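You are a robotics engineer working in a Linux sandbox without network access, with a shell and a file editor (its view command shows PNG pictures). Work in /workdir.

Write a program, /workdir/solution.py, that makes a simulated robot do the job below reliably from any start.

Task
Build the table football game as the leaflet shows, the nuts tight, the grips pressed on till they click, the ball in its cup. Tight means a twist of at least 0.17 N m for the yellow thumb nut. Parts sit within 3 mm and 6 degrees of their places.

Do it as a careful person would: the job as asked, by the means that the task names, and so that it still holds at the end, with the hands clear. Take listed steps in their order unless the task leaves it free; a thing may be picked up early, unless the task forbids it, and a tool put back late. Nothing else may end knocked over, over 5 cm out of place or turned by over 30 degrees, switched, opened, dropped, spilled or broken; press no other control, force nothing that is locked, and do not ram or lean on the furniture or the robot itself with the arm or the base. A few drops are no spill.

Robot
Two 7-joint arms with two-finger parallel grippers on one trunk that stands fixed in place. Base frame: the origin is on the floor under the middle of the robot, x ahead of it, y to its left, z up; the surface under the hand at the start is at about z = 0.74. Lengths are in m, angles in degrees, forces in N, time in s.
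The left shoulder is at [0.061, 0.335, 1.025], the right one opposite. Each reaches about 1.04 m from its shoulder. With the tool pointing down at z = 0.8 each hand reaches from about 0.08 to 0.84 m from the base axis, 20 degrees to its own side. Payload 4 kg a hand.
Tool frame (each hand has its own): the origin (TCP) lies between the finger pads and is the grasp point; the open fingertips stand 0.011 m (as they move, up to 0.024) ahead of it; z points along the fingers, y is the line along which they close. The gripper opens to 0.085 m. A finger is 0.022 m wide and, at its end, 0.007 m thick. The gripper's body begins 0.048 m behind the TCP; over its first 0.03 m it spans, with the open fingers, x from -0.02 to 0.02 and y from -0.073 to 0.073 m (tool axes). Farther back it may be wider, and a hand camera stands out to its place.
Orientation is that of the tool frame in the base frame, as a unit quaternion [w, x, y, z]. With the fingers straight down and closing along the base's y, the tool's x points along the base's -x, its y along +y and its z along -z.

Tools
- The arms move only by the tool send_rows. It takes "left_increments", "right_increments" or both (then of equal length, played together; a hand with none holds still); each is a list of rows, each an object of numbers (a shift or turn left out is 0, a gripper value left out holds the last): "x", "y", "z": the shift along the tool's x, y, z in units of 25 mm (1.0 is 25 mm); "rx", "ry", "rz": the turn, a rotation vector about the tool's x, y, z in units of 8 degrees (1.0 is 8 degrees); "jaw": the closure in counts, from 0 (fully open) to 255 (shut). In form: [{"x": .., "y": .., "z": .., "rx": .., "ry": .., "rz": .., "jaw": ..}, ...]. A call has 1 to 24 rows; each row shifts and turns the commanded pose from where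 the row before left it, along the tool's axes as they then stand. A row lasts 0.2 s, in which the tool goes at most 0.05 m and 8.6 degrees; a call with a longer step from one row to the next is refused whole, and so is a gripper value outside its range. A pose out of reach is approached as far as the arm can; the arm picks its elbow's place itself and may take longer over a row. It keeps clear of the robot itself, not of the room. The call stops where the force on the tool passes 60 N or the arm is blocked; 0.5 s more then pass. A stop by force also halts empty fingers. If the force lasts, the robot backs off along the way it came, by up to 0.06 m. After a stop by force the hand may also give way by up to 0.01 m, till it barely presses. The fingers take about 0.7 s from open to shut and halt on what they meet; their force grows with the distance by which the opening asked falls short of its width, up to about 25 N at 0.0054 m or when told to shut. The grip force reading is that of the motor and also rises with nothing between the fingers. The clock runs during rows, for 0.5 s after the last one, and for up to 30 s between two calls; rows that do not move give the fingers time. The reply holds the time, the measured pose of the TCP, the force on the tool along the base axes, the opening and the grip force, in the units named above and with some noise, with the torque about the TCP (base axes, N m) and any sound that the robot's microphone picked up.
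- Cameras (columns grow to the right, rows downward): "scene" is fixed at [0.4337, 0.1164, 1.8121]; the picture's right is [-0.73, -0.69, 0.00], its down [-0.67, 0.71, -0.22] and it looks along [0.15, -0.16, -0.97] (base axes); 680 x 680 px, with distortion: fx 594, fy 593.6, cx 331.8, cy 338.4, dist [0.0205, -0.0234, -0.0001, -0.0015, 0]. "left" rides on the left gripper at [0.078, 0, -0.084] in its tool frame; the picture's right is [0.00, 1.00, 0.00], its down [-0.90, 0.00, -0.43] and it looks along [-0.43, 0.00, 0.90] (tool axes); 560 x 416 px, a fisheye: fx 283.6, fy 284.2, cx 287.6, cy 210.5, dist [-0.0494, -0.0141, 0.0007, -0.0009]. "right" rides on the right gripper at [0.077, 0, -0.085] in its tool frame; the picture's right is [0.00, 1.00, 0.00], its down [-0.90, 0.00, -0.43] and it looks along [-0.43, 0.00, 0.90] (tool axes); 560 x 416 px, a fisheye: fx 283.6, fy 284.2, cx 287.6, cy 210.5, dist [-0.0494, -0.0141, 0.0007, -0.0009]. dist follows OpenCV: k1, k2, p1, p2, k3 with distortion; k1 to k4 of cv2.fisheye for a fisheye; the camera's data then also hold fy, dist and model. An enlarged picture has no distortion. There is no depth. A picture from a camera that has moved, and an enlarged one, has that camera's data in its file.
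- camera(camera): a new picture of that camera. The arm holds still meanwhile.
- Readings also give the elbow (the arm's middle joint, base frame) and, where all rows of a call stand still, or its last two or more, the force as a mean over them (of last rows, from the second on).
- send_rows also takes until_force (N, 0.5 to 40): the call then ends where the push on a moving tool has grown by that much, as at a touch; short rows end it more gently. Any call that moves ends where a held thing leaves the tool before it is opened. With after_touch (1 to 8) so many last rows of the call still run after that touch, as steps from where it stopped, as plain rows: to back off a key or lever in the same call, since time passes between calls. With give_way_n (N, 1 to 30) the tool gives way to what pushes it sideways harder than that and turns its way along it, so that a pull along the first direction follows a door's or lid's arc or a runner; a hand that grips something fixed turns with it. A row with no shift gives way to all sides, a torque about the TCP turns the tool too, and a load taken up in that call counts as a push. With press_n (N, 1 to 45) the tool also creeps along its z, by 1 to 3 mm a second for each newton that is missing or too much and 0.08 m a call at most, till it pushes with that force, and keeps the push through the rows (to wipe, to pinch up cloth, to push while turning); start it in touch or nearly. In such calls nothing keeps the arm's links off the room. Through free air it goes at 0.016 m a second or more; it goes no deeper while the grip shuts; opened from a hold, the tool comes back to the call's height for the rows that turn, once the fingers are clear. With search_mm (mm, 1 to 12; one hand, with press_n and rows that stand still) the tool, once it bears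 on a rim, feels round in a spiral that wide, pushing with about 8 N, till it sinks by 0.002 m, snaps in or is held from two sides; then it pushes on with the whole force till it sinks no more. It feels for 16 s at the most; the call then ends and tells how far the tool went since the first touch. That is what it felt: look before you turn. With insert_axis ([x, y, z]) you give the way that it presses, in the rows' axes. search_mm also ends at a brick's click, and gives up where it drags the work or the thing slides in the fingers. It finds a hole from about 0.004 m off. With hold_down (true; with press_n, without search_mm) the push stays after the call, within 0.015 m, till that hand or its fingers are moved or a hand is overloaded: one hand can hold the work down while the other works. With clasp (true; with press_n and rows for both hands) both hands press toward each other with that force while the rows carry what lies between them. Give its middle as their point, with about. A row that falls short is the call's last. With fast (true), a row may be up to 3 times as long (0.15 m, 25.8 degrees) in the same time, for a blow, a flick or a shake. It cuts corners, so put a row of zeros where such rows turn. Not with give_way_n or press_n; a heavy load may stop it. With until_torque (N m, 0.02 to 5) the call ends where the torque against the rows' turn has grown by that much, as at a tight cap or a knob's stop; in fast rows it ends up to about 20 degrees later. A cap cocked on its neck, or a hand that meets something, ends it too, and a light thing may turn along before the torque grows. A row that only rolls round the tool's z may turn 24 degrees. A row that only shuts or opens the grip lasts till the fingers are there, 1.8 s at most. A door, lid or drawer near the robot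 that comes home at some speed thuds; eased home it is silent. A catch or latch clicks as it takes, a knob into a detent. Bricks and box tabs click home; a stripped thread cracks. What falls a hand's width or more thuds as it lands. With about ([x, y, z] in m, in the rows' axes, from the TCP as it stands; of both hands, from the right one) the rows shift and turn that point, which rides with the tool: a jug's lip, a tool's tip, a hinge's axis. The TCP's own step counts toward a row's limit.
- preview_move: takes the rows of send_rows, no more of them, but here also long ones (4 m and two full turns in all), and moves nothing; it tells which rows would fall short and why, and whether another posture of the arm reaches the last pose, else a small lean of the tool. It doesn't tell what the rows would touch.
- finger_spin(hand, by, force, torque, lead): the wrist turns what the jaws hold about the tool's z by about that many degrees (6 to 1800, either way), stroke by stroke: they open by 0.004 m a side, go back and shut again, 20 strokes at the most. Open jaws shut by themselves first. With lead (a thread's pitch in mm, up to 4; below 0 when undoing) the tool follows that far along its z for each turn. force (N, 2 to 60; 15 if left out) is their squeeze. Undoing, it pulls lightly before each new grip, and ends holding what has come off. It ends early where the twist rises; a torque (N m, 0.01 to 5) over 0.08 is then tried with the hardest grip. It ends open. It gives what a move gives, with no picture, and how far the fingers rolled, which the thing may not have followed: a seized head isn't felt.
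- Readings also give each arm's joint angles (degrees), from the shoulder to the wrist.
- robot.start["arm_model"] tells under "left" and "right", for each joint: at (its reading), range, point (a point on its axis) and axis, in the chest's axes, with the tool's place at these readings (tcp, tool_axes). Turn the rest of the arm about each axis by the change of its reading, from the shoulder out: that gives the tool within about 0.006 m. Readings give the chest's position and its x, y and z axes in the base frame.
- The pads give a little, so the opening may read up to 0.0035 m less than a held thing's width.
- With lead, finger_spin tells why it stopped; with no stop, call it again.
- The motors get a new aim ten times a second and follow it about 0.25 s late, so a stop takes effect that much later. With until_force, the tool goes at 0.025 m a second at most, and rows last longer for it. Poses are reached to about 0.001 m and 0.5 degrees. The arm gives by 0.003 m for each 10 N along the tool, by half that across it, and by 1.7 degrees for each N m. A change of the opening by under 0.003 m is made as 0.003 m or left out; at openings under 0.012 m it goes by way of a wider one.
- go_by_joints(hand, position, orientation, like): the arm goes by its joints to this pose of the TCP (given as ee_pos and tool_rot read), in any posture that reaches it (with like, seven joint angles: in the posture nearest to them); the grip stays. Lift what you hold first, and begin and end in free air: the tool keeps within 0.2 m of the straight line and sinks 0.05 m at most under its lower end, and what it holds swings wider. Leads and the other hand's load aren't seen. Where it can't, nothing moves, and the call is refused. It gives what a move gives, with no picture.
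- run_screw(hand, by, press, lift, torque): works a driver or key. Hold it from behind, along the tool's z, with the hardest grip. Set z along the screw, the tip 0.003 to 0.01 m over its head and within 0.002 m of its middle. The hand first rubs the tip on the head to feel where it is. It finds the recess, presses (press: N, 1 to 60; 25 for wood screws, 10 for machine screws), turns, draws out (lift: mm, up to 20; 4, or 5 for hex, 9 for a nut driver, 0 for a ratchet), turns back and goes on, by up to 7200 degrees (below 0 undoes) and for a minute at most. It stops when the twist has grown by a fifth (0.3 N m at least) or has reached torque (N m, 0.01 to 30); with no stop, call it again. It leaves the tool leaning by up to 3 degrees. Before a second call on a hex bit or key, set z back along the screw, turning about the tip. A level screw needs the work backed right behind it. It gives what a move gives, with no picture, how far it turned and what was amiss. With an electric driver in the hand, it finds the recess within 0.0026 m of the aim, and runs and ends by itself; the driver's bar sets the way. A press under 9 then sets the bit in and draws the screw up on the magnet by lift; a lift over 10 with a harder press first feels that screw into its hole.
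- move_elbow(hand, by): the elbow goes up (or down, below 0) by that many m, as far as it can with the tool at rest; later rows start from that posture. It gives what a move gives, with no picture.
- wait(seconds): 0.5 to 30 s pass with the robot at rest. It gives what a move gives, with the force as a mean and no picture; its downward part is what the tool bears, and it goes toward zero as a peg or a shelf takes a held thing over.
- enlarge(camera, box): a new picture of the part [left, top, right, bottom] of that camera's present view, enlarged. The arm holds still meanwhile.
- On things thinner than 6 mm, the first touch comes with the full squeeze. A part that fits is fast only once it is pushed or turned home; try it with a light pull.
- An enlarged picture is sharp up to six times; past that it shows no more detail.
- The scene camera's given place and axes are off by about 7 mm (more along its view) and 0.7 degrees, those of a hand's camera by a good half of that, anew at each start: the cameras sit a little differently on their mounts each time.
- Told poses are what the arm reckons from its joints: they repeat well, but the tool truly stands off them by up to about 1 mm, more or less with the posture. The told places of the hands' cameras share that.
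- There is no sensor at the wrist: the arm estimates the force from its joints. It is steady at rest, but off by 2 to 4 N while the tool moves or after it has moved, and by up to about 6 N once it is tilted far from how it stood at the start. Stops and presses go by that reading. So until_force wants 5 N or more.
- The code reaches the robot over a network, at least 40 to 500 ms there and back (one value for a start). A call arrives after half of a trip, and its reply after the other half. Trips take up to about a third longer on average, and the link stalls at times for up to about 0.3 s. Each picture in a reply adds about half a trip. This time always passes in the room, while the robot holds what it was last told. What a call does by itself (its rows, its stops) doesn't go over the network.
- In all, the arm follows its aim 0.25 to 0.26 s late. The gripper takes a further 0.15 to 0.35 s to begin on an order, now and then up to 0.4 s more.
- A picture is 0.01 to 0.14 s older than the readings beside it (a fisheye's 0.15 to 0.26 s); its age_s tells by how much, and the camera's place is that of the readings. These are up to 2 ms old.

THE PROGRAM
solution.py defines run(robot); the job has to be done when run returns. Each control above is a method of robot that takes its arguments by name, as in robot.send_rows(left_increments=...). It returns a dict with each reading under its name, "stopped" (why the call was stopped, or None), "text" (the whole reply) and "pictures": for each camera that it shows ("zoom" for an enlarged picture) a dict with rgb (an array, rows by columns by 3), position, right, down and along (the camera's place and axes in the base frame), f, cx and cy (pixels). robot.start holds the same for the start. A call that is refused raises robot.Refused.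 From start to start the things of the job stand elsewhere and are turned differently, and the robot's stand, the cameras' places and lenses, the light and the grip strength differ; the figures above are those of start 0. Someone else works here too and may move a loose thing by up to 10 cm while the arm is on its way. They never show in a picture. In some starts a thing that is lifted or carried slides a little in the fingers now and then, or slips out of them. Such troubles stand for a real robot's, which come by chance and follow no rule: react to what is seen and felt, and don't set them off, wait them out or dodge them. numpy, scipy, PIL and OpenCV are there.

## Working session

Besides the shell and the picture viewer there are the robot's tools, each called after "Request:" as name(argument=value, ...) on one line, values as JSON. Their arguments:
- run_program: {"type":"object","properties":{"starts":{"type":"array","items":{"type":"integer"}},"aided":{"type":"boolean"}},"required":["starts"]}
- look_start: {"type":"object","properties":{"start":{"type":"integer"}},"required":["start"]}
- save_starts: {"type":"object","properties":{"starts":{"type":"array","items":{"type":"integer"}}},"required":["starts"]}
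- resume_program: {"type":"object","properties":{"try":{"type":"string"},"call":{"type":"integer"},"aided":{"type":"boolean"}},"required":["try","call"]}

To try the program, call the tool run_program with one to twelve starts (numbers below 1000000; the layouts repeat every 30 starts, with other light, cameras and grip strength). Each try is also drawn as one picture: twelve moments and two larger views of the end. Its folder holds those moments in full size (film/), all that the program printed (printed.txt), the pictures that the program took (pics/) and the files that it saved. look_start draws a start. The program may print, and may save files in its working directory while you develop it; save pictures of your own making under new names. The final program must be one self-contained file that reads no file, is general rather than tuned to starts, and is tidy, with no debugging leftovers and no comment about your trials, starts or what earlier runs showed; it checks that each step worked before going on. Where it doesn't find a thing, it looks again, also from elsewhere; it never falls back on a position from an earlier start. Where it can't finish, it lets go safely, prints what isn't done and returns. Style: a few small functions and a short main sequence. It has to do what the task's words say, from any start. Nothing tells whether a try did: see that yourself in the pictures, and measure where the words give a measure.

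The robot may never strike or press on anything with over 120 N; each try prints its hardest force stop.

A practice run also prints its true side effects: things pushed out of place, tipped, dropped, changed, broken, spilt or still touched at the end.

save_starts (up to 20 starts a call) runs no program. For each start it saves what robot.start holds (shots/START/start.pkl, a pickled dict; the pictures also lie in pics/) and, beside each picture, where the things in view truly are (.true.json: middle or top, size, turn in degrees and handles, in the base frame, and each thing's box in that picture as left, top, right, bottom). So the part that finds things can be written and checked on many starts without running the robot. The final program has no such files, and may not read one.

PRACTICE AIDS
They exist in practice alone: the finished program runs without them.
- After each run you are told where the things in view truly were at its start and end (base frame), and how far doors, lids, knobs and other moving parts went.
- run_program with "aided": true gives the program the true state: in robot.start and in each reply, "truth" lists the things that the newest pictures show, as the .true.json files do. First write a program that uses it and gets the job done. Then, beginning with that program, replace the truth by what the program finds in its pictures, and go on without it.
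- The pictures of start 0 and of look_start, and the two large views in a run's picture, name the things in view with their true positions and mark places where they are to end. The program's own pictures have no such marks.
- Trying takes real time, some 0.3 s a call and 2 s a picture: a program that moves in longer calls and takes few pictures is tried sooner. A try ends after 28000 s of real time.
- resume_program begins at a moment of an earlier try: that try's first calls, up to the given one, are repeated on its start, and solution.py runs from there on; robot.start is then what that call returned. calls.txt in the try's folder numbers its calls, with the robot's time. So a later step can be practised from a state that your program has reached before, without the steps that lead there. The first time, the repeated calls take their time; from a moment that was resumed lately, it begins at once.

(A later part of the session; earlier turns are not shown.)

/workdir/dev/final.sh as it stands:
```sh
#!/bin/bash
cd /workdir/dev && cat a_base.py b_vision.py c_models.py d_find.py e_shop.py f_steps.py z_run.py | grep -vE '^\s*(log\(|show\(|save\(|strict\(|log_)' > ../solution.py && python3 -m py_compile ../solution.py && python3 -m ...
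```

```bash
cd /workdir; for s in 187 190 192; do echo "== $s"; grep -B36 -m1 TROUBLE runs/041_start$s/log.txt | grep -E "hold|cabinet|feel (0|1|2|8|16|25) |TROUBLE|STOPPED" | tail -11 | cut -c1-175; done; grep -A40 -m1 TROUBLE runs/041_start192/log.txt | grep -E "set down|STOPPED|TROUBLE|SOUND" | cut -c1-170 | head -6
```

```text
== 187
#371 t879 cabinet 0.8145 [512.8 -55.7 740.0 y-90.5] [-0.19 -0.08  0.  ] -0.01369
#383 t905 hold top rail 0.9954 0.9991 0.9995 [0.   0.08 0.  ] [-0.    0.08  0.59] 0.2833  [-0.    0.62  0.  ]
#387 t914 cabinet 0.7718 [513.2 -56.1 740.0 y-90.6] [0.35 0.4  0.  ] -0.06857
#388 t914 hold top rail 0.3788 0.385 0.3976 [ 0.   -0.11  0.  ] [ 0.   -0.11  0.29] 0.8888  [-0.    0.63  0.  ]
#391 t921 feel 0 23.17 [ 0.22  0.23 23.17] [-1.1  0.7  1.4] 
#393 t925 feel 1 23.47 [ 1.02 -0.57 23.47] [-0.2 -1.4  2.5] 
#395 t928 feel 2 23.47 [-1.58 -0.07 23.47] [-1.1 -0.3  2. ] 
#407 t952 feel 8 22.07 [ 0.42  2.33 22.07] [-0.6  0.6  3.3] 
#423 t984 feel 16 19.87 [ 2.22  2.73 19.87] [-1.8  0.3  2.1] 
#441 t1022 feel 25 16.27 [-0.78 -3.27 16.27] [0.4 1.  1. ] 
#441 t1022 TROUBLE the top rail doesn't go in
== 190
#407 t1108 cabinet 0.7162 [514.8 -60.0 740.0 y-91.5] [ 0.57 -1.09 -0.  ] -0.2123
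#408 t1108 hold thumb nut 0.9274 0.9276 0.9397 [ 0.08  0.02 -0.  ] [-0.67  0.11 -0.63] 3.444  [-0.11  0.23 -0.  ]
#411 t1116 feel 0 0.3178 [0.2  0.19 0.32] [ 1.8 -2.   3.2] 
#428 t1324 hold thumb nut 0.8164 0.9398 0.9392 [-0.49 -0.08 -0.  ] [-0.66  0.09 -1.39] 3.556  [-0.11  0.23 -0.  ]
#433 t1335 cabinet 0.8266 [515.2 -60.1 740.0 y-91.4] [0.13 0.43 0.  ] 0.01447
#434 t1335 hold thumb nut 0.1245 0.828 0.9454 [-2.    0.06 -0.  ] [-0.1   0.13 -4.03] 3.554  [-0.22  0.21 -0.  ]
#437 t1342 feel 0 3.159 [0.05 0.36 3.16] [0.8 0.3 3.2] 
#439 t1347 feel 1 3.159 [0.65 0.66 3.16] [ 1.4 -0.1  2.2] 
#441 t1351 feel 2 3.359 [-0.75 -1.44  3.36] [ 0.3 -0.2  3. ] 
#453 t1375 feel 8 -3.041 [-2.45  0.16 -3.04] [-0.5  0.2  2.9] 
#453 t1375 TROUBLE the thumb nut misses its stud
== 192
#244 t599 cabinet 0.8751 [546.1 -49.7 740.0 y-89.4] [ 0.23 -0.24 -0.  ] 0.01115
#255 t624 hold blue goal 0.7299 0.8381 0.9244 [0.13 0.32 0.  ] [0.55 0.6  1.91] -1.933  [ 0.55  0.6  -0.  ]
#260 t635 cabinet 0.7986 [547.0 -49.3 740.0 y-89.6] [-0.43  0.9  -0.  ] -0.209
#261 t635 hold blue goal 0.8148 0.8473 0.8865 [-0.23  0.04 -0.  ] [0.9  0.2  1.85] -2.522  [ 0.68  0.6  -0.  ]
#265 t642 feel 0 51.97 [ 0.96  0.64 51.97] [ 0.  -0.9  0.6] 
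#267 t645 feel 1 51.37 [ 0.46 -0.46 51.37] [ 0.6 -0.6 -1.2] 
#269 t648 feel 2 50.87 [-0.14 -0.16 50.87] [-0.1 -1.1 -0.2] 
#281 t668 feel 8 48.27 [-1.64  0.24 48.27] [-1.2 -1.4 -1. ] 
#297 t697 feel 16 46.07 [-1.84  1.24 46.07] [-1.2 -0.1  2.8] 
#315 t730 feel 25 42.77 [ 2.86 -0.66 42.77] [-0.8 -0.1  0.8] 
#315 t730 TROUBLE the blue goal doesn't go in
#315 t730 TROUBLE the blue goal doesn't go in
#320 t746 set down r [829.8 -183.7 792.7 y173.9 s15.6] off [0. 0. 0.] F [0.5 0.5 1. ] T [-0.1, -0.04, -0.06] o 0.0416 25.8 J [  4  76 -42  31  50  68 147] stopped in row 
#372 t865 STOPPED stopped in row 22 (right hand): the held thing left the tool; the commanded pose is now the measured one
#372 t865 SOUND heard: thud
#372 t865 TROUBLE the blue goal slipped out of the fingers
```

```bash
cd /workdir/dev && ./final.sh && python3 lint.py; wc /workdir/solution.py; diff final_a.py ../solution.py | head -150
```

```text
1702 ../solution.py
unused globals {'run'}
unused attrs set()
unused methods {'__init__'}
long fit 36
long slide_out 29
long drag 31
unused local matches {'score'}
long lines []
comments []
 1702 10389 81262 /workdir/solution.py
1067c1067,1070
<     """Places on the bare table within reach and out of the cabinet's way, the roomiest and nearest first."""
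---
>     """Places on the bare table within reach and out of the cabinet's way, the best first.
> 
>     Good ones are roomy, near and, for small things that could bounce off the table, well back from its edge.
>     """
1073,1074c1076,1077
<     distance, found = np.linalg.norm(grid - part.pose[:2, 3], axis=2), []
<     lying = np.degrees(np.arctan2(part.pose[1, 0], part.pose[0, 0]))
---
>     merit = 0.2 * np.minimum(inside, 0.13) * (part.kind != "rail") - 0.04 * np.linalg.norm(grid - part.pose[:2, 3], axis=2)
>     lying, found = np.degrees(np.arctan2(part.pose[1, 0], part.pose[0, 0])), []
1078c1081
<         score = np.where(near & (around > 0.012), around - 0.04 * distance - 2e-5 * turned, -np.inf)
---
>         score = np.where(near & (around > 0.012), around + merit - 2e-5 * turned, -np.inf)
1628a1632,1633
>     other.move(*away)
>     arm.take(other.reply)
1631d1635
<     other.move(*away)
```

```bash
cd /workdir/dev && cp ../solution.py final_b.py
```

```text
(no output)
```

Request:
run_program(starts=[198,199,200,201,202,203,204,205,206,207,208,209])

```text
start 198: the program ran to its end; ended at 2396 s after 788 calls; force stops 0; side effects: none; picture: runs/042_start198/film.png
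truly, at the start (base frame, m): football cabinet middle [0.706, 0.074, 0.784], turned -180.0 degrees; red defence rod middle [0.663, 0.334, 0.783], turned -90.0 degrees; blue attack rod middle [0.686, 0.294, 0.783], turned 90.0 degrees; red attack rod middle [0.663, 0.426, 0.783], turned -90.0 degrees; blue defence rod middle [0.686, 0.386, 0.783], turned 90.0 degrees; red goal middle [0.837, -0.235, 0.766], turned 1.0 degrees; red score bar middle [0.61, -0.185, 0.757], turned -31.0 degrees; top rail middle [0.486, 0.051, 0.746], turned -84.0 degrees; blue goal middle [0.671, -0.473, 0.766], turned 138.0 degrees; blue score bar middle [0.49, -0.186, 0.757], turned 7.0 degrees; top rail middle [0.437, 0.034, 0.746], turned 90.0 degrees; small ball middle [0.573, 0.36, 0.795], turned -90.0 degrees; red rod grip middle [0.726, -0.272, 0.749], turned -85.0 degrees; blue rod grip middle [0.638, -0.329, 0.749], turned 127.0 degrees; red rod grip middle [0.566, -0.317, 0.749], turned -66.0 degrees; blue rod grip middle [0.464, -0.302, 0.749], turned 93.0 degrees
truly, at the end (base frame, m): football cabinet middle [0.496, -0.06, 0.784], turned -92.0 degrees; red defence rod middle [0.503, 0.039, 0.786], turned -92.0 degrees; blue attack rod middle [0.524, -0.028, 0.786], turned 88.0 degrees; red attack rod middle [0.499, -0.093, 0.786], turned -91.0 degrees; blue defence rod middle [0.521, -0.16, 0.786], turned 88.0 degrees; red goal middle [0.516, 0.097, 0.778], turned 88.0 degrees; red score bar middle [0.515, 0.086, 0.821], turned -92.0 degrees; top rail middle [0.596, -0.063, 0.81], turned -92.0 degrees; blue goal middle [0.505, -0.217, 0.778], turned -92.0 degrees; blue score bar middle [0.506, -0.207, 0.821], turned -92.0 degrees; top rail middle [0.424, -0.058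, 0.81], turned 88.0 degrees; small ball middle [0.404, -0.057, 0.795], turned -91.0 degrees; red rod grip middle [0.372, -0.09, 0.798], turned -91.0 degrees; blue rod grip middle [0.648, -0.163, 0.798], turned 88.0 degrees; red rod grip middle [0.377, 0.042, 0.798], turned -92.0 degrees; blue rod grip middle [0.65, -0.032, 0.798], turned 88.0 degrees
The game is built.

start 199: the program ran to its end; ended at 2331 s after 792 calls; force stops 0; side effects: none; picture: runs/042_start199/film.png
truly, at the start (base frame, m): football cabinet middle [0.723, -0.033, 0.784], turned -78.0 degrees; red defence rod middle [0.663, 0.234, 0.783], turned -90.0 degrees; blue attack rod middle [0.686, 0.194, 0.783], turned 90.0 degrees; red attack rod middle [0.663, 0.326, 0.783], turned -90.0 degrees; blue defence rod middle [0.686, 0.286, 0.783], turned 90.0 degrees; red goal middle [0.567, -0.286, 0.766], turned 7.0 degrees; red score bar middle [0.758, -0.457, 0.757], turned -100.0 degrees; top rail middle [0.476, 0.081, 0.746], turned -89.0 degrees; blue goal middle [0.903, -0.294, 0.766], turned 129.0 degrees; blue score bar middle [0.491, -0.547, 0.757], turned 55.0 degrees; top rail middle [0.533, -0.063, 0.746], turned -88.0 degrees; small ball middle [0.573, 0.26, 0.795], turned -90.0 degrees; red rod grip middle [0.719, -0.381, 0.749], turned -93.0 degrees; blue rod grip middle [0.739, -0.289, 0.749], turned 57.0 degrees; red rod grip middle [0.626, -0.449, 0.749], turned -114.0 degrees; blue rod grip middle [0.553, -0.439, 0.749], turned 74.0 degrees
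truly, at the end (base frame, m): football cabinet middle [0.497, -0.058, 0.784], turned -91.0 degrees; red defence rod middle [0.502, 0.04, 0.786], turned -91.0 degrees; blue attack rod middle [0.524, -0.026, 0.786], turned 89.0 degrees; red attack rod middle [0.5, -0.092, 0.786], turned -90.0 degrees; blue defence rod middle [0.523, -0.158, 0.786], turned 89.0 degrees; red goal middle [0.514, 0.099, 0.778], turned 89.0 degrees; red score bar middle [0.514, 0.088, 0.821], turned -91.0 degrees; top rail middle [0.426, -0.058, 0.81], turned -91.0 degrees; blue goal middle [0.51, -0.216, 0.778], turned -91.0 degrees; blue score bar middle [0.51, -0.204, 0.821], turned 89.0 degrees; top rail middle [0.597, -0.06, 0.81], turned -91.0 degrees; small ball middle [0.403, -0.057, 0.795], turned -91.0 degrees; red rod grip middle [0.373, -0.091, 0.798], turned -90.0 degrees; blue rod grip middle [0.649, -0.159, 0.798], turned 89.0 degrees; red rod grip middle [0.375, 0.042, 0.798], turned -91.0 degrees; blue rod grip middle [0.65, -0.027, 0.798], turned 89.0 degrees
top rail: the top rail slipped out of the fingers
The game is built.

start 200: the program ran to its end; ended at 2491 s after 817 calls; force stops 0; side effects: none; picture: runs/042_start200/film.png
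truly, at the start (base frame, m): football cabinet middle [0.731, 0.182, 0.784], turned -91.0 degrees; red defence rod middle [0.663, 0.434, 0.783], turned -90.0 degrees; blue attack rod middle [0.686, 0.394, 0.783], turned 90.0 degrees; red attack rod middle [0.663, 0.526, 0.783], turned -90.0 degrees; blue defence rod middle [0.686, 0.486, 0.783], turned 90.0 degrees; red goal middle [0.828, -0.081, 0.766], turned -153.0 degrees; red score bar middle [0.45, -0.076, 0.757], turned 2.0 degrees; top rail middle [0.466, 0.181, 0.746], turned -95.0 degrees; blue goal middle [0.77, -0.291, 0.766], turned 82.0 degrees; blue score bar middle [0.62, -0.117, 0.757], turned 55.0 degrees; top rail middle [0.558, 0.099, 0.746], turned -80.0 degrees; small ball middle [0.573, 0.46, 0.795], turned -90.0 degrees; red rod grip middle [0.805, -0.197, 0.749], turned -83.0 degrees; blue rod grip middle [0.649, -0.197, 0.749], turned 60.0 degrees; red rod grip middle [0.652, -0.259, 0.749], turned -108.0 degrees; blue rod grip middle [0.55, -0.243, 0.749], turned 91.0 degrees
truly, at the end (base frame, m): football cabinet middle [0.498, -0.055, 0.784], turned -90.0 degrees; red defence rod middle [0.503, 0.044, 0.786], turned -90.0 degrees; blue attack rod middle [0.525, -0.022, 0.786], turned 90.0 degrees; red attack rod middle [0.502, -0.088, 0.786], turned -90.0 degrees; blue defence rod middle [0.525, -0.154, 0.786], turned 90.0 degrees; red goal middle [0.513, 0.102, 0.778], turned 90.0 degrees; red score bar middle [0.513, 0.092, 0.821], turned -90.0 degrees; top rail middle [0.427, -0.055, 0.81], turned 90.0 degrees; blue goal middle [0.513, -0.212, 0.778], turned -90.0 degrees; blue score bar middle [0.514, -0.2, 0.821], turned 90.0 degrees; top rail middle [0.598, -0.055,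 0.81], turned -90.0 degrees; small ball middle [0.406, -0.055, 0.795], turned -90.0 degrees; red rod grip middle [0.376, -0.089, 0.798], turned -90.0 degrees; blue rod grip middle [0.651, -0.153, 0.798], turned 90.0 degrees; red rod grip middle [0.376, 0.044, 0.798], turned -90.0 degrees; blue rod grip middle [0.652, -0.022, 0.798], turned 90.0 degrees
The game is built.

start 201: the program ran to its end; ended at 2324 s after 784 calls; force stops 0; side effects: none; picture: runs/042_start201/film.png
truly, at the start (base frame, m): football cabinet middle [0.727, 0.101, 0.784], turned 84.0 degrees; red defence rod middle [0.663, 0.384, 0.783], turned -90.0 degrees; blue attack rod middle [0.686, 0.344, 0.783], turned 90.0 degrees; red attack rod middle [0.663, 0.476, 0.783], turned -90.0 degrees; blue defence rod middle [0.686, 0.436, 0.783], turned 90.0 degrees; red goal middle [0.836, -0.284, 0.766], turned 70.0 degrees; red score bar middle [0.56, 0.046, 0.757], turned 170.0 degrees; top rail middle [0.455, 0.135, 0.746], turned -92.0 degrees; blue goal middle [0.688, -0.336, 0.766], turned -82.0 degrees; blue score bar middle [0.495, -0.135, 0.757], turned 17.0 degrees; top rail middle [0.511, 0.107, 0.746], turned -90.0 degrees; small ball middle [0.573, 0.41, 0.795], turned -90.0 degrees; red rod grip middle [0.74, -0.267, 0.749], turned -63.0 degrees; blue rod grip middle [0.674, -0.16, 0.749], turned 60.0 degrees; red rod grip middle [0.601, -0.227, 0.749], turned -64.0 degrees; blue rod grip middle [0.525, -0.255, 0.749], turned 83.0 degrees
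truly, at the end (base frame, m): football cabinet middle [0.528, -0.054, 0.784], turned 90.0 degrees; red defence rod middle [0.524, -0.153, 0.786], turned 90.0 degrees; blue attack rod middle [0.501, -0.087, 0.786], turned -90.0 degrees; red attack rod middle [0.525, -0.021, 0.786], turned 90.0 degrees; blue defence rod middle [0.501, 0.045, 0.786], turned -90.0 degrees; red goal middle [0.513, -0.212, 0.778], turned -90.0 degrees; red score bar middle [0.512, -0.2, 0.821], turned 90.0 degrees; top rail middle [0.427, -0.054, 0.81], turned -90.0 degrees; blue goal middle [0.513, 0.103, 0.778], turned 90.0 degrees; blue score bar middle [0.513, 0.092, 0.821], turned -90.0 degrees; top rail middle [0.599, -0.055, 0.81], turned -90.0 degrees; small ball middle [0.622, -0.055, 0.795], turned -90.0 degrees; red rod grip middle [0.65, -0.153, 0.798], turned 90.0 degrees; blue rod grip middle [0.375, -0.087, 0.798], turned -90.0 degrees; red rod grip middle [0.652, -0.021, 0.798], turned 90.0 degrees; blue rod grip middle [0.375, 0.044, 0.798], turned -90.0 degrees
The game is built.

start 202: the program ran to its end; ended at 2253 s after 777 calls; force stops 0; side effects: none; picture: runs/042_start202/film.png
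truly, at the start (base frame, m): football cabinet middle [0.69, -0.013, 0.784], turned -87.0 degrees; red defence rod middle [0.663, 0.234, 0.783], turned -90.0 degrees; blue attack rod middle [0.686, 0.194, 0.783], turned 90.0 degrees; red attack rod middle [0.663, 0.326, 0.783], turned -90.0 degrees; blue defence rod middle [0.686, 0.286, 0.783], turned 90.0 degrees; red goal middle [0.644, -0.305, 0.766], turned -10.0 degrees; red score bar middle [0.634, -0.528, 0.757], turned 80.0 degrees; top rail middle [0.46, -0.058, 0.746], turned -94.0 degrees; blue goal middle [0.812, -0.283, 0.766], turned -69.0 degrees; blue score bar middle [0.482, -0.307, 0.757], turned 12.0 degrees; top rail middle [0.516, -0.022, 0.746], turned 88.0 degrees; small ball middle [0.573, 0.26, 0.795], turned -90.0 degrees; red rod grip middle [0.834, -0.405, 0.749], turned -72.0 degrees; blue rod grip middle [0.631, -0.413, 0.749], turned 75.0 degrees; red rod grip middle [0.567, -0.357, 0.749], turned -104.0 degrees; blue rod grip middle [0.548, -0.433, 0.749], turned 72.0 degrees
truly, at the end (base frame, m): football cabinet middle [0.499, -0.057, 0.784], turned -91.0 degrees; red defence rod middle [0.504, 0.042, 0.786], turned -91.0 degrees; blue attack rod middle [0.526, -0.023, 0.786], turned 89.0 degrees; red attack rod middle [0.502, -0.089, 0.786], turned -91.0 degrees; blue defence rod middle [0.524, -0.156, 0.786], turned 89.0 degrees; red goal middle [0.515, 0.101, 0.778], turned 89.0 degrees; red score bar middle [0.516, 0.09, 0.821], turned 89.0 degrees; top rail middle [0.428, -0.055, 0.81], turned -91.0 degrees; blue goal middle [0.511, -0.214, 0.778], turned -91.0 degrees; blue score bar middle [0.512, -0.202, 0.821], turned -91.0 degrees; top rail middle [0.6, -0.057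, 0.81], turned 89.0 degrees; small ball middle [0.407, -0.055, 0.795], turned -90.0 degrees; red rod grip middle [0.376, -0.088, 0.798], turned -91.0 degrees; blue rod grip middle [0.651, -0.158, 0.798], turned 89.0 degrees; red rod grip middle [0.377, 0.044, 0.798], turned -91.0 degrees; blue rod grip middle [0.652, -0.025, 0.798], turned 89.0 degrees
red goal: the fingers missed the thumb nut
The game is built.

start 203: the program ran to its end; ended at 2343 s after 816 calls; force stops 0; side effects: none; picture: runs/042_start203/film.png
truly, at the start (base frame, m): football cabinet middle [0.662, 0.087, 0.784], turned -88.0 degrees; red defence rod middle [0.663, 0.334, 0.783], turned -90.0 degrees; blue attack rod middle [0.686, 0.294, 0.783], turned 90.0 degrees; red attack rod middle [0.663, 0.426, 0.783], turned -90.0 degrees; blue defence rod middle [0.686, 0.386, 0.783], turned 90.0 degrees; red goal middle [0.648, -0.403, 0.766], turned -95.0 degrees; red score bar middle [0.471, -0.205, 0.757], turned 29.0 degrees; top rail middle [0.441, 0.064, 0.746], turned -90.0 degrees; blue goal middle [0.849, 0.024, 0.766], turned 21.0 degrees; blue score bar middle [0.618, -0.187, 0.757], turned -161.0 degrees; top rail middle [0.51, 0.076, 0.746], turned -88.0 degrees; small ball middle [0.573, 0.36, 0.795], turned -90.0 degrees; red rod grip middle [0.742, -0.252, 0.749], turned -64.0 degrees; blue rod grip middle [0.646, -0.327, 0.749], turned 76.0 degrees; red rod grip middle [0.557, -0.307, 0.749], turned -112.0 degrees; blue rod grip middle [0.468, -0.304, 0.749], turned 67.0 degrees
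truly, at the end (base frame, m): football cabinet middle [0.498, -0.055, 0.784], turned -90.0 degrees; red defence rod middle [0.503, 0.043, 0.786], turned -90.0 degrees; blue attack rod middle [0.525, -0.022, 0.786], turned 90.0 degrees; red attack rod middle [0.502, -0.088, 0.786], turned -90.0 degrees; blue defence rod middle [0.525, -0.154, 0.786], turned 90.0 degrees; red goal middle [0.514, 0.103, 0.778], turned 90.0 degrees; red score bar middle [0.514, 0.091, 0.821], turned -90.0 degrees; top rail middle [0.427, -0.054, 0.81], turned -90.0 degrees; blue goal middle [0.512, -0.212, 0.778], turned -90.0 degrees; blue score bar middle [0.513, -0.201, 0.821], turned 90.0 degrees; top rail middle [0.599, -0.056, 0.81], turned -90.0 degrees; small ball middle [0.406, -0.054, 0.795], turned -90.0 degrees; red rod grip middle [0.375, -0.087, 0.798], turned -90.0 degrees; blue rod grip middle [0.651, -0.154, 0.798], turned 90.0 degrees; red rod grip middle [0.377, 0.044, 0.798], turned -90.0 degrees; blue rod grip middle [0.652, -0.023, 0.798], turned 90.0 degrees
red goal: the fingers missed the top rail
The game is built.

start 204: the program ran to its end; ended at 2532 s after 916 calls; force stops 0; side effects: none; picture: runs/042_start204/film.png
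truly, at the start (base frame, m): football cabinet middle [0.718, 0.061, 0.784], turned 93.0 degrees; red defence rod middle [0.663, 0.334, 0.783], turned -90.0 degrees; blue attack rod middle [0.686, 0.294, 0.783], turned 90.0 degrees; red attack rod middle [0.663, 0.426, 0.783], turned -90.0 degrees; blue defence rod middle [0.686, 0.386, 0.783], turned 90.0 degrees; red goal middle [0.644, -0.214, 0.766], turned 13.0 degrees; red score bar middle [0.464, -0.13, 0.757], turned 146.0 degrees; top rail middle [0.47, 0.099, 0.746], turned 95.0 degrees; blue goal middle [0.816, -0.395, 0.766], turned 172.0 degrees; blue score bar middle [0.552, -0.174, 0.757], turned 172.0 degrees; top rail middle [0.549, 0.12, 0.746], turned -82.0 degrees; small ball middle [0.573, 0.36, 0.795], turned -90.0 degrees; red rod grip middle [0.779, -0.254, 0.749], turned -82.0 degrees; blue rod grip middle [0.643, -0.286, 0.749], turned 95.0 degrees; red rod grip middle [0.491, -0.243, 0.749], turned -73.0 degrees; blue rod grip middle [0.524, -0.367, 0.749], turned 67.0 degrees
truly, at the end (base frame, m): football cabinet middle [0.527, -0.057, 0.784], turned 90.0 degrees; red defence rod middle [0.523, -0.157, 0.786], turned 90.0 degrees; blue attack rod middle [0.5, -0.089, 0.786], turned -90.0 degrees; red attack rod middle [0.525, -0.024, 0.786], turned 90.0 degrees; blue defence rod middle [0.501, 0.042, 0.786], turned -90.0 degrees; red goal middle [0.512, -0.214, 0.778], turned -90.0 degrees; red score bar middle [0.511, -0.203, 0.821], turned 90.0 degrees; top rail middle [0.426, -0.056, 0.81], turned 90.0 degrees; blue goal middle [0.512, 0.101, 0.778], turned 90.0 degrees; blue score bar middle [0.513, 0.089, 0.821], turned 90.0 degrees; top rail middle [0.599, -0.056, 0.81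], turned -90.0 degrees; small ball middle [0.62, -0.057, 0.795], turned -90.0 degrees; red rod grip middle [0.65, -0.156, 0.798], turned 90.0 degrees; blue rod grip middle [0.375, 0.042, 0.798], turned -90.0 degrees; red rod grip middle [0.652, -0.024, 0.798], turned 90.0 degrees; blue rod grip middle [0.373, -0.089, 0.798], turned -90.0 degrees
blue goal: the fingers missed the blue goal
blue goal: the blue goal isn't where it was
The game is built.

start 205: the program ran to its end; ended at 2549 s after 906 calls; force stops 0; side effects: none; picture: runs/042_start205/film.png
truly, at the start (base frame, m): football cabinet middle [0.701, -0.001, 0.784], turned -77.0 degrees; red defence rod middle [0.663, 0.284, 0.783], turned -90.0 degrees; blue attack rod middle [0.686, 0.244, 0.783], turned 90.0 degrees; red attack rod middle [0.663, 0.376, 0.783], turned -90.0 degrees; blue defence rod middle [0.686, 0.336, 0.783], turned 90.0 degrees; red goal middle [0.712, -0.272, 0.766], turned -158.0 degrees; red score bar middle [0.495, -0.242, 0.757], turned -176.0 degrees; top rail middle [0.473, 0.04, 0.746], turned -87.0 degrees; blue goal middle [0.884, -0.255, 0.766], turned 95.0 degrees; blue score bar middle [0.534, -0.429, 0.757], turned 95.0 degrees; top rail middle [0.518, 0.01, 0.746], turned -89.0 degrees; small ball middle [0.573, 0.31, 0.795], turned -90.0 degrees; red rod grip middle [0.714, -0.346, 0.749], turned -88.0 degrees; blue rod grip middle [0.63, -0.365, 0.749], turned 76.0 degrees; red rod grip middle [0.554, -0.359, 0.749], turned -106.0 degrees; blue rod grip middle [0.477, -0.37, 0.749], turned 79.0 degrees
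truly, at the end (base frame, m): football cabinet middle [0.5, -0.056, 0.784], turned -91.0 degrees; red defence rod middle [0.505, 0.042, 0.786], turned -91.0 degrees; blue attack rod middle [0.528, -0.024, 0.786], turned 89.0 degrees; red attack rod middle [0.502, -0.09, 0.786], turned -91.0 degrees; blue defence rod middle [0.525, -0.156, 0.786], turned 89.0 degrees; red goal middle [0.518, 0.1, 0.778], turned 89.0 degrees; red score bar middle [0.518, 0.09, 0.821], turned 89.0 degrees; top rail middle [0.429, -0.054, 0.81], turned -92.0 degrees; blue goal middle [0.511, -0.214, 0.778], turned -91.0 degrees; blue score bar middle [0.512, -0.202, 0.821], turned 89.0 degrees; top rail middle [0.6, -0.058, 0.81], turned -91.0 degrees; small ball middle [0.407, -0.056, 0.795], turned -91.0 degrees; red rod grip middle [0.376, -0.088, 0.798], turned -91.0 degrees; blue rod grip middle [0.651, -0.158, 0.798], turned 89.0 degrees; red rod grip middle [0.379, 0.045, 0.798], turned -91.0 degrees; blue rod grip middle [0.654, -0.027, 0.798], turned 89.0 degrees
blue goal: the blue goal slipped out of the fingers
top rail: the top rail slipped out of the fingers
thumb nut: the thumb nut misses its stud
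The game is built.

start 206: the program ran to its end; ended at 2352 s after 815 calls; force stops 0; side effects: none; picture: runs/042_start206/film.png
truly, at the start (base frame, m): football cabinet middle [0.734, 0.005, 0.784], turned -97.0 degrees; red defence rod middle [0.663, 0.284, 0.783], turned -90.0 degrees; blue attack rod middle [0.686, 0.244, 0.783], turned 90.0 degrees; red attack rod middle [0.663, 0.376, 0.783], turned -90.0 degrees; blue defence rod middle [0.686, 0.336, 0.783], turned 90.0 degrees; red goal middle [0.531, -0.542, 0.766], turned 146.0 degrees; red score bar middle [0.428, -0.314, 0.757], turned -177.0 degrees; top rail middle [0.565, 0.059, 0.746], turned -89.0 degrees; blue goal middle [0.779, -0.281, 0.766], turned -83.0 degrees; blue score bar middle [0.652, -0.264, 0.757], turned -47.0 degrees; top rail middle [0.521, -0.057, 0.746], turned 91.0 degrees; small ball middle [0.573, 0.31, 0.795], turned -90.0 degrees; red rod grip middle [0.779, -0.348, 0.749], turned -118.0 degrees; blue rod grip middle [0.636, -0.381, 0.749], turned 91.0 degrees; red rod grip middle [0.537, -0.288, 0.749], turned -66.0 degrees; blue rod grip middle [0.511, -0.352, 0.749], turned 88.0 degrees
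truly, at the end (base frame, m): football cabinet middle [0.499, -0.056, 0.784], turned -91.0 degrees; red defence rod middle [0.504, 0.043, 0.786], turned -91.0 degrees; blue attack rod middle [0.525, -0.024, 0.786], turned 88.0 degrees; red attack rod middle [0.502, -0.089, 0.786], turned -91.0 degrees; blue defence rod middle [0.523, -0.155, 0.786], turned 89.0 degrees; red goal middle [0.517, 0.101, 0.778], turned 89.0 degrees; red score bar middle [0.517, 0.09, 0.821], turned 88.0 degrees; top rail middle [0.599, -0.059, 0.81], turned -91.0 degrees; blue goal middle [0.509, -0.214, 0.778], turned -91.0 degrees; blue score bar middle [0.51, -0.202, 0.821], turned -92.0 degrees; top rail middle [0.428, -0.055, 0.81], turned 89.0 degrees; small ball middle [0.406, -0.054, 0.795], turned -91.0 degrees; red rod grip middle [0.376, -0.087, 0.798], turned -91.0 degrees; blue rod grip middle [0.649, -0.159, 0.798], turned 89.0 degrees; red rod grip middle [0.378, 0.046, 0.798], turned -91.0 degrees; blue rod grip middle [0.652, -0.027, 0.798], turned 88.0 degrees
red goal: the fingers bear on something by the top rail
thumb nut: the thumb nut slipped out of the fingers
The game is built.

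start 207: the program ran to its end; ended at 2270 s after 775 calls; force stops 0; side effects: none; picture: runs/042_start207/film.png
truly, at the start (base frame, m): football cabinet middle [0.673, 0.062, 0.784], turned -93.0 degrees; red defence rod middle [0.663, 0.334, 0.783], turned -90.0 degrees; blue attack rod middle [0.686, 0.294, 0.783], turned 90.0 degrees; red attack rod middle [0.663, 0.426, 0.783], turned -90.0 degrees; blue defence rod middle [0.686, 0.386, 0.783], turned 90.0 degrees; red goal middle [0.617, -0.232, 0.766], turned -87.0 degrees; red score bar middle [0.565, -0.403, 0.757], turned -34.0 degrees; top rail middle [0.447, 0.155, 0.746], turned -90.0 degrees; blue goal middle [0.69, -0.378, 0.766], turned 42.0 degrees; blue score bar middle [0.619, -0.172, 0.757], turned 79.0 degrees; top rail middle [0.518, 0.065, 0.746], turned -88.0 degrees; small ball middle [0.573, 0.36, 0.795], turned -90.0 degrees; red rod grip middle [0.73, -0.284, 0.749], turned -85.0 degrees; blue rod grip middle [0.656, -0.285, 0.749], turned 96.0 degrees; red rod grip middle [0.476, -0.173, 0.749], turned -88.0 degrees; blue rod grip middle [0.472, -0.221, 0.749], turned 84.0 degrees
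truly, at the end (base frame, m): football cabinet middle [0.496, -0.058, 0.784], turned -91.0 degrees; red defence rod middle [0.501, 0.041, 0.786], turned -90.0 degrees; blue attack rod middle [0.523, -0.026, 0.786], turned 89.0 degrees; red attack rod middle [0.499, -0.091, 0.786], turned -90.0 degrees; blue defence rod middle [0.523, -0.158, 0.786], turned 90.0 degrees; red goal middle [0.513, 0.099, 0.778], turned 90.0 degrees; red score bar middle [0.513, 0.088, 0.821], turned -91.0 degrees; top rail middle [0.426, -0.058, 0.81], turned -90.0 degrees; blue goal middle [0.509, -0.215, 0.778], turned -91.0 degrees; blue score bar middle [0.51, -0.205, 0.821], turned 89.0 degrees; top rail middle [0.598, -0.059, 0.81], turned -91.0 degrees; small ball middle [0.403, -0.058, 0.795], turned -91.0 degrees; red rod grip middle [0.373, -0.091, 0.798], turned -90.0 degrees; blue rod grip middle [0.649, -0.027, 0.798], turned 89.0 degrees; red rod grip middle [0.374, 0.042, 0.798], turned -90.0 degrees; blue rod grip middle [0.649, -0.158, 0.798], turned 90.0 degrees
The game is built.

start 208: the program ran to its end; ended at 2322 s after 819 calls; force stops 0; side effects: none; picture: runs/042_start208/film.png
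truly, at the start (base frame, m): football cabinet middle [0.73, 0.047, 0.784], turned -69.0 degrees; red defence rod middle [0.663, 0.334, 0.783], turned -90.0 degrees; blue attack rod middle [0.686, 0.294, 0.783], turned 90.0 degrees; red attack rod middle [0.663, 0.426, 0.783], turned -90.0 degrees; blue defence rod middle [0.686, 0.386, 0.783], turned 90.0 degrees; red goal middle [0.541, -0.223, 0.766], turned -5.0 degrees; red score bar middle [0.477, -0.179, 0.757], turned -6.0 degrees; top rail middle [0.459, 0.049, 0.746], turned -90.0 degrees; blue goal middle [0.58, -0.469, 0.766], turned -3.0 degrees; blue score bar middle [0.507, -0.393, 0.757], turned 100.0 degrees; top rail middle [0.531, 0.107, 0.746], turned -92.0 degrees; small ball middle [0.573, 0.36, 0.795], turned -90.0 degrees; red rod grip middle [0.737, -0.228, 0.749], turned -100.0 degrees; blue rod grip middle [0.741, -0.337, 0.749], turned 91.0 degrees; red rod grip middle [0.652, -0.258, 0.749], turned -95.0 degrees; blue rod grip middle [0.498, -0.32, 0.749], turned 67.0 degrees
truly, at the end (base frame, m): football cabinet middle [0.497, -0.056, 0.784], turned -91.0 degrees; red defence rod middle [0.503, 0.043, 0.786], turned -91.0 degrees; blue attack rod middle [0.524, -0.024, 0.786], turned 89.0 degrees; red attack rod middle [0.5, -0.089, 0.786], turned -91.0 degrees; blue defence rod middle [0.522, -0.155, 0.786], turned 89.0 degrees; red goal middle [0.514, 0.101, 0.778], turned 89.0 degrees; red score bar middle [0.515, 0.09, 0.821], turned -91.0 degrees; top rail middle [0.426, -0.055, 0.81], turned -91.0 degrees; blue goal middle [0.509, -0.214, 0.778], turned -91.0 degrees; blue score bar middle [0.51, -0.203, 0.821], turned 89.0 degrees; top rail middle [0.598, -0.057,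 0.81], turned -91.0 degrees; small ball middle [0.404, -0.054, 0.795], turned -91.0 degrees; red rod grip middle [0.374, -0.088, 0.798], turned -91.0 degrees; blue rod grip middle [0.648, -0.157, 0.798], turned 89.0 degrees; red rod grip middle [0.376, 0.044, 0.798], turned -91.0 degrees; blue rod grip middle [0.651, -0.027, 0.798], turned 89.0 degrees
top rail: the fingers missed the top rail
red score bar: the red score bar slipped out of the fingers
The game is built.

start 209: the program ran to its end; ended at 2371 s after 761 calls; force stops 0; side effects: none; picture: runs/042_start209/film.png
truly, at the start (base frame, m): football cabinet middle [0.726, 0.027, 0.784], turned -88.0 degrees; red defence rod middle [0.663, 0.284, 0.783], turned -90.0 degrees; blue attack rod middle [0.686, 0.244, 0.783], turned 90.0 degrees; red attack rod middle [0.663, 0.376, 0.783], turned -90.0 degrees; blue defence rod middle [0.686, 0.336, 0.783], turned 90.0 degrees; red goal middle [0.577, -0.242, 0.766], turned 12.0 degrees; red score bar middle [0.49, -0.189, 0.757], turned -5.0 degrees; top rail middle [0.44, -0.028, 0.746], turned -90.0 degrees; blue goal middle [0.759, -0.415, 0.766], turned 57.0 degrees; blue score bar middle [0.687, -0.524, 0.757], turned 120.0 degrees; top rail middle [0.543, 0.069, 0.746], turned -106.0 degrees; small ball middle [0.573, 0.31, 0.795], turned -90.0 degrees; red rod grip middle [0.715, -0.222, 0.749], turned -66.0 degrees; blue rod grip middle [0.733, -0.329, 0.749], turned 82.0 degrees; red rod grip middle [0.605, -0.401, 0.749], turned -85.0 degrees; blue rod grip middle [0.59, -0.337, 0.749], turned 94.0 degrees
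truly, at the end (base frame, m): football cabinet middle [0.497, -0.058, 0.784], turned -91.0 degrees; red defence rod middle [0.502, 0.041, 0.786], turned -91.0 degrees; blue attack rod middle [0.524, -0.025, 0.786], turned 90.0 degrees; red attack rod middle [0.5, -0.091, 0.786], turned -90.0 degrees; blue defence rod middle [0.523, -0.157, 0.786], turned 90.0 degrees; red goal middle [0.514, 0.099, 0.778], turned 89.0 degrees; red score bar middle [0.513, 0.088, 0.821], turned -90.0 degrees; top rail middle [0.598, -0.058, 0.81], turned -91.0 degrees; blue goal middle [0.51, -0.215, 0.778], turned -91.0 degrees; blue score bar middle [0.51, -0.205, 0.821], turned 90.0 degrees; top rail middle [0.426, -0.058, 0.81], turned -90.0 degrees; small ball middle [0.404, -0.058, 0.795], turned -91.0 degrees; red rod grip middle [0.374, -0.091, 0.798], turned -90.0 degrees; blue rod grip middle [0.649, -0.159, 0.798], turned 90.0 degrees; red rod grip middle [0.376, 0.042, 0.798], turned -91.0 degrees; blue rod grip middle [0.651, -0.026, 0.798], turned 90.0 degrees
The game is built.
```

```bash
cd /workdir/dev && cat ends.py; python3 ends.py 042; ls ../runs/042_start198 ../runs/042_start198/film; for d in ../runs/042_*; do echo $d; cat $d/printed.txt | tail -5; done
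```

```text
import sys,glob,cv2,numpy as np,os
ims=[]
for d in sorted(glob.glob(f'/workdir/runs/{sys.argv[1]}_*')):
    f=max(glob.glob(d+'/pics/*_zoom.png'),key=lambda f:int(os.path.basename(f).split('_')[0]))
    im=cv2.resize(cv2.imread(f),(400,400),interpolation=cv2.INTER_AREA);cv2.putText(im,d.split('_')[-1],(4,16),0,0.5,(255,0,255),1);ims.append(im)
while len(ims)%4: ims.append(ims[0]*0)
cv2.imwrite('/workdir/dev/v.png',np.vstack([np.hstack(ims[i:i+4]) for i in range(0,len(ims),4)]))
../runs/042_start198:
calls.txt
film
film.png
pics
printed.txt
solution.py

../runs/042_start198/film:
00_0s.png
01_64s.png
02_134s.png
03_230s.png
04_320s.png
05_508s.png
06_701s.png
07_1060s.png
08_1283s.png
09_1657s.png
10_2020s.png
11_2396s.png
../runs/042_start198
The game is built.
../runs/042_start199
top rail: the top rail slipped out of the fingers
The game is built.
../runs/042_start200
The game is built.
../runs/042_start201
The game is built.
../runs/042_start202
red goal: the fingers missed the thumb nut
The game is built.
../runs/042_start203
red goal: the fingers missed the top rail
The game is built.
../runs/042_start204
blue goal: the fingers missed the blue goal
blue goal: the blue goal isn't where it was
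The game is built.
../runs/042_start205
blue goal: the blue goal slipped out of the fingers
top rail: the top rail slipped out of the fingers
thumb nut: the thumb nut misses its stud
The game is built.
../runs/042_start206
red goal: the fingers bear on something by the top rail
thumb nut: the thumb nut slipped out of the fingers
The game is built.
../runs/042_start207
The game is built.
../runs/042_start208
top rail: the fingers missed the top rail
red score bar: the red score bar slipped out of the fingers
The game is built.
../runs/042_start209
The game is built.
```

View /workdir/dev/v.png

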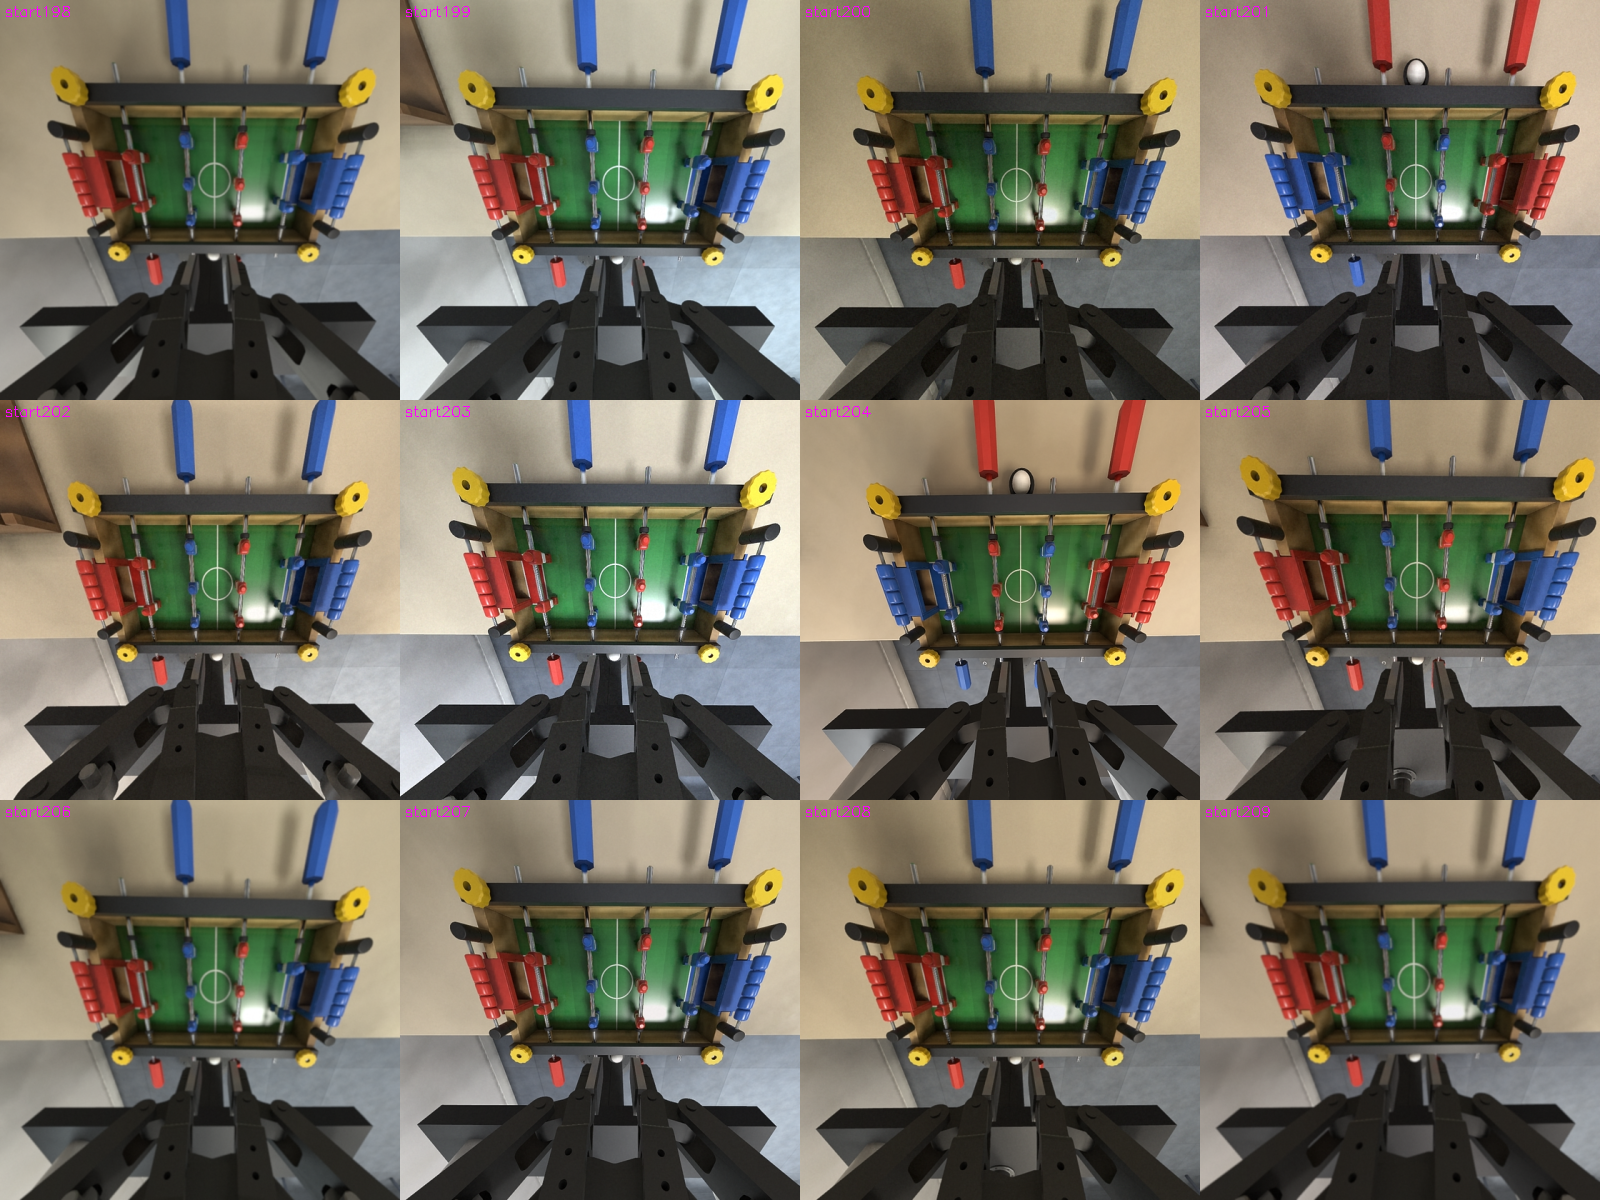

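View /workdir/runs/042_start205/film.png

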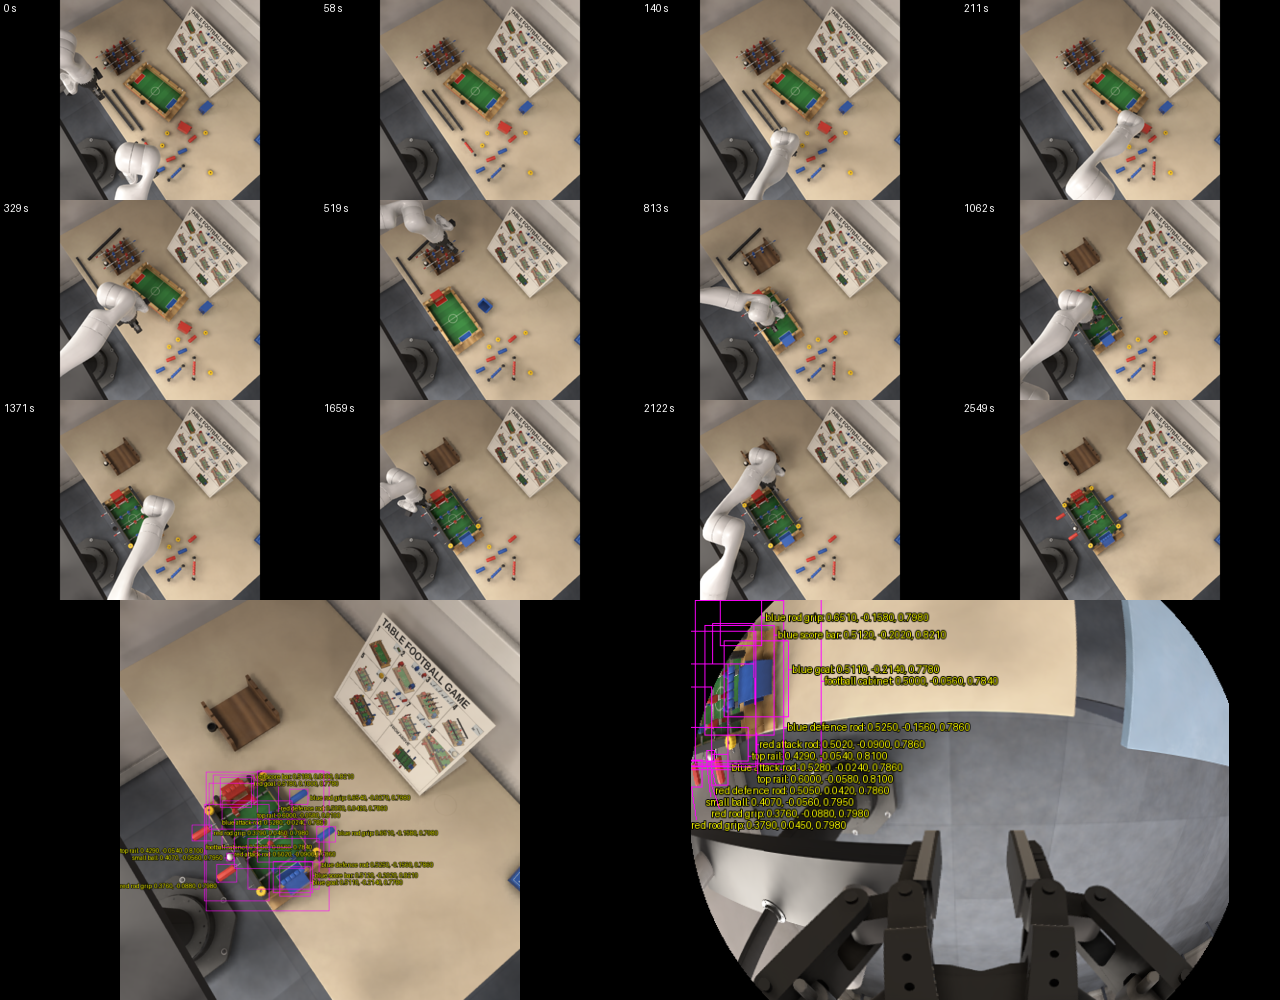

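```bash
cd /workdir && grep -n "until_torque\|finger_spin" solution.py; grep -n -i "torque\|spin" runs/042_start205/calls.txt | cut -c1-260 | head -30; head -5 runs/042_start205/calls.txt | cut -c1-300; sed -n '/^def tighten/,/^def mount_nut/p' solution.py | head -90
```

```text
1554:        arm.take(arm.robot.finger_spin(hand=arm.side, by=np.sign(by) * 1800, lead=np.sign(by) * PITCH, **options))
510:510 1141.0 s finger_spin
511:511 1214.0 s finger_spin
512:512 1277.8 s finger_spin
513:513 1301.6 s finger_spin
551:551 1443.6 s finger_spin
552:552 1515.8 s finger_spin
553:553 1555.1 s finger_spin
577:577 1658.8 s finger_spin
578:578 1731.2 s finger_spin
579:579 1783.5 s finger_spin
660:660 1996.9 s finger_spin
661:661 2056.2 s finger_spin
662:662 2122.0 s finger_spin
1 5.8 s send_rows
2 7.2 s send_rows
3 8.6 s send_rows
4 15.9 s go_by_joints
5 17.2 s send_rows
```

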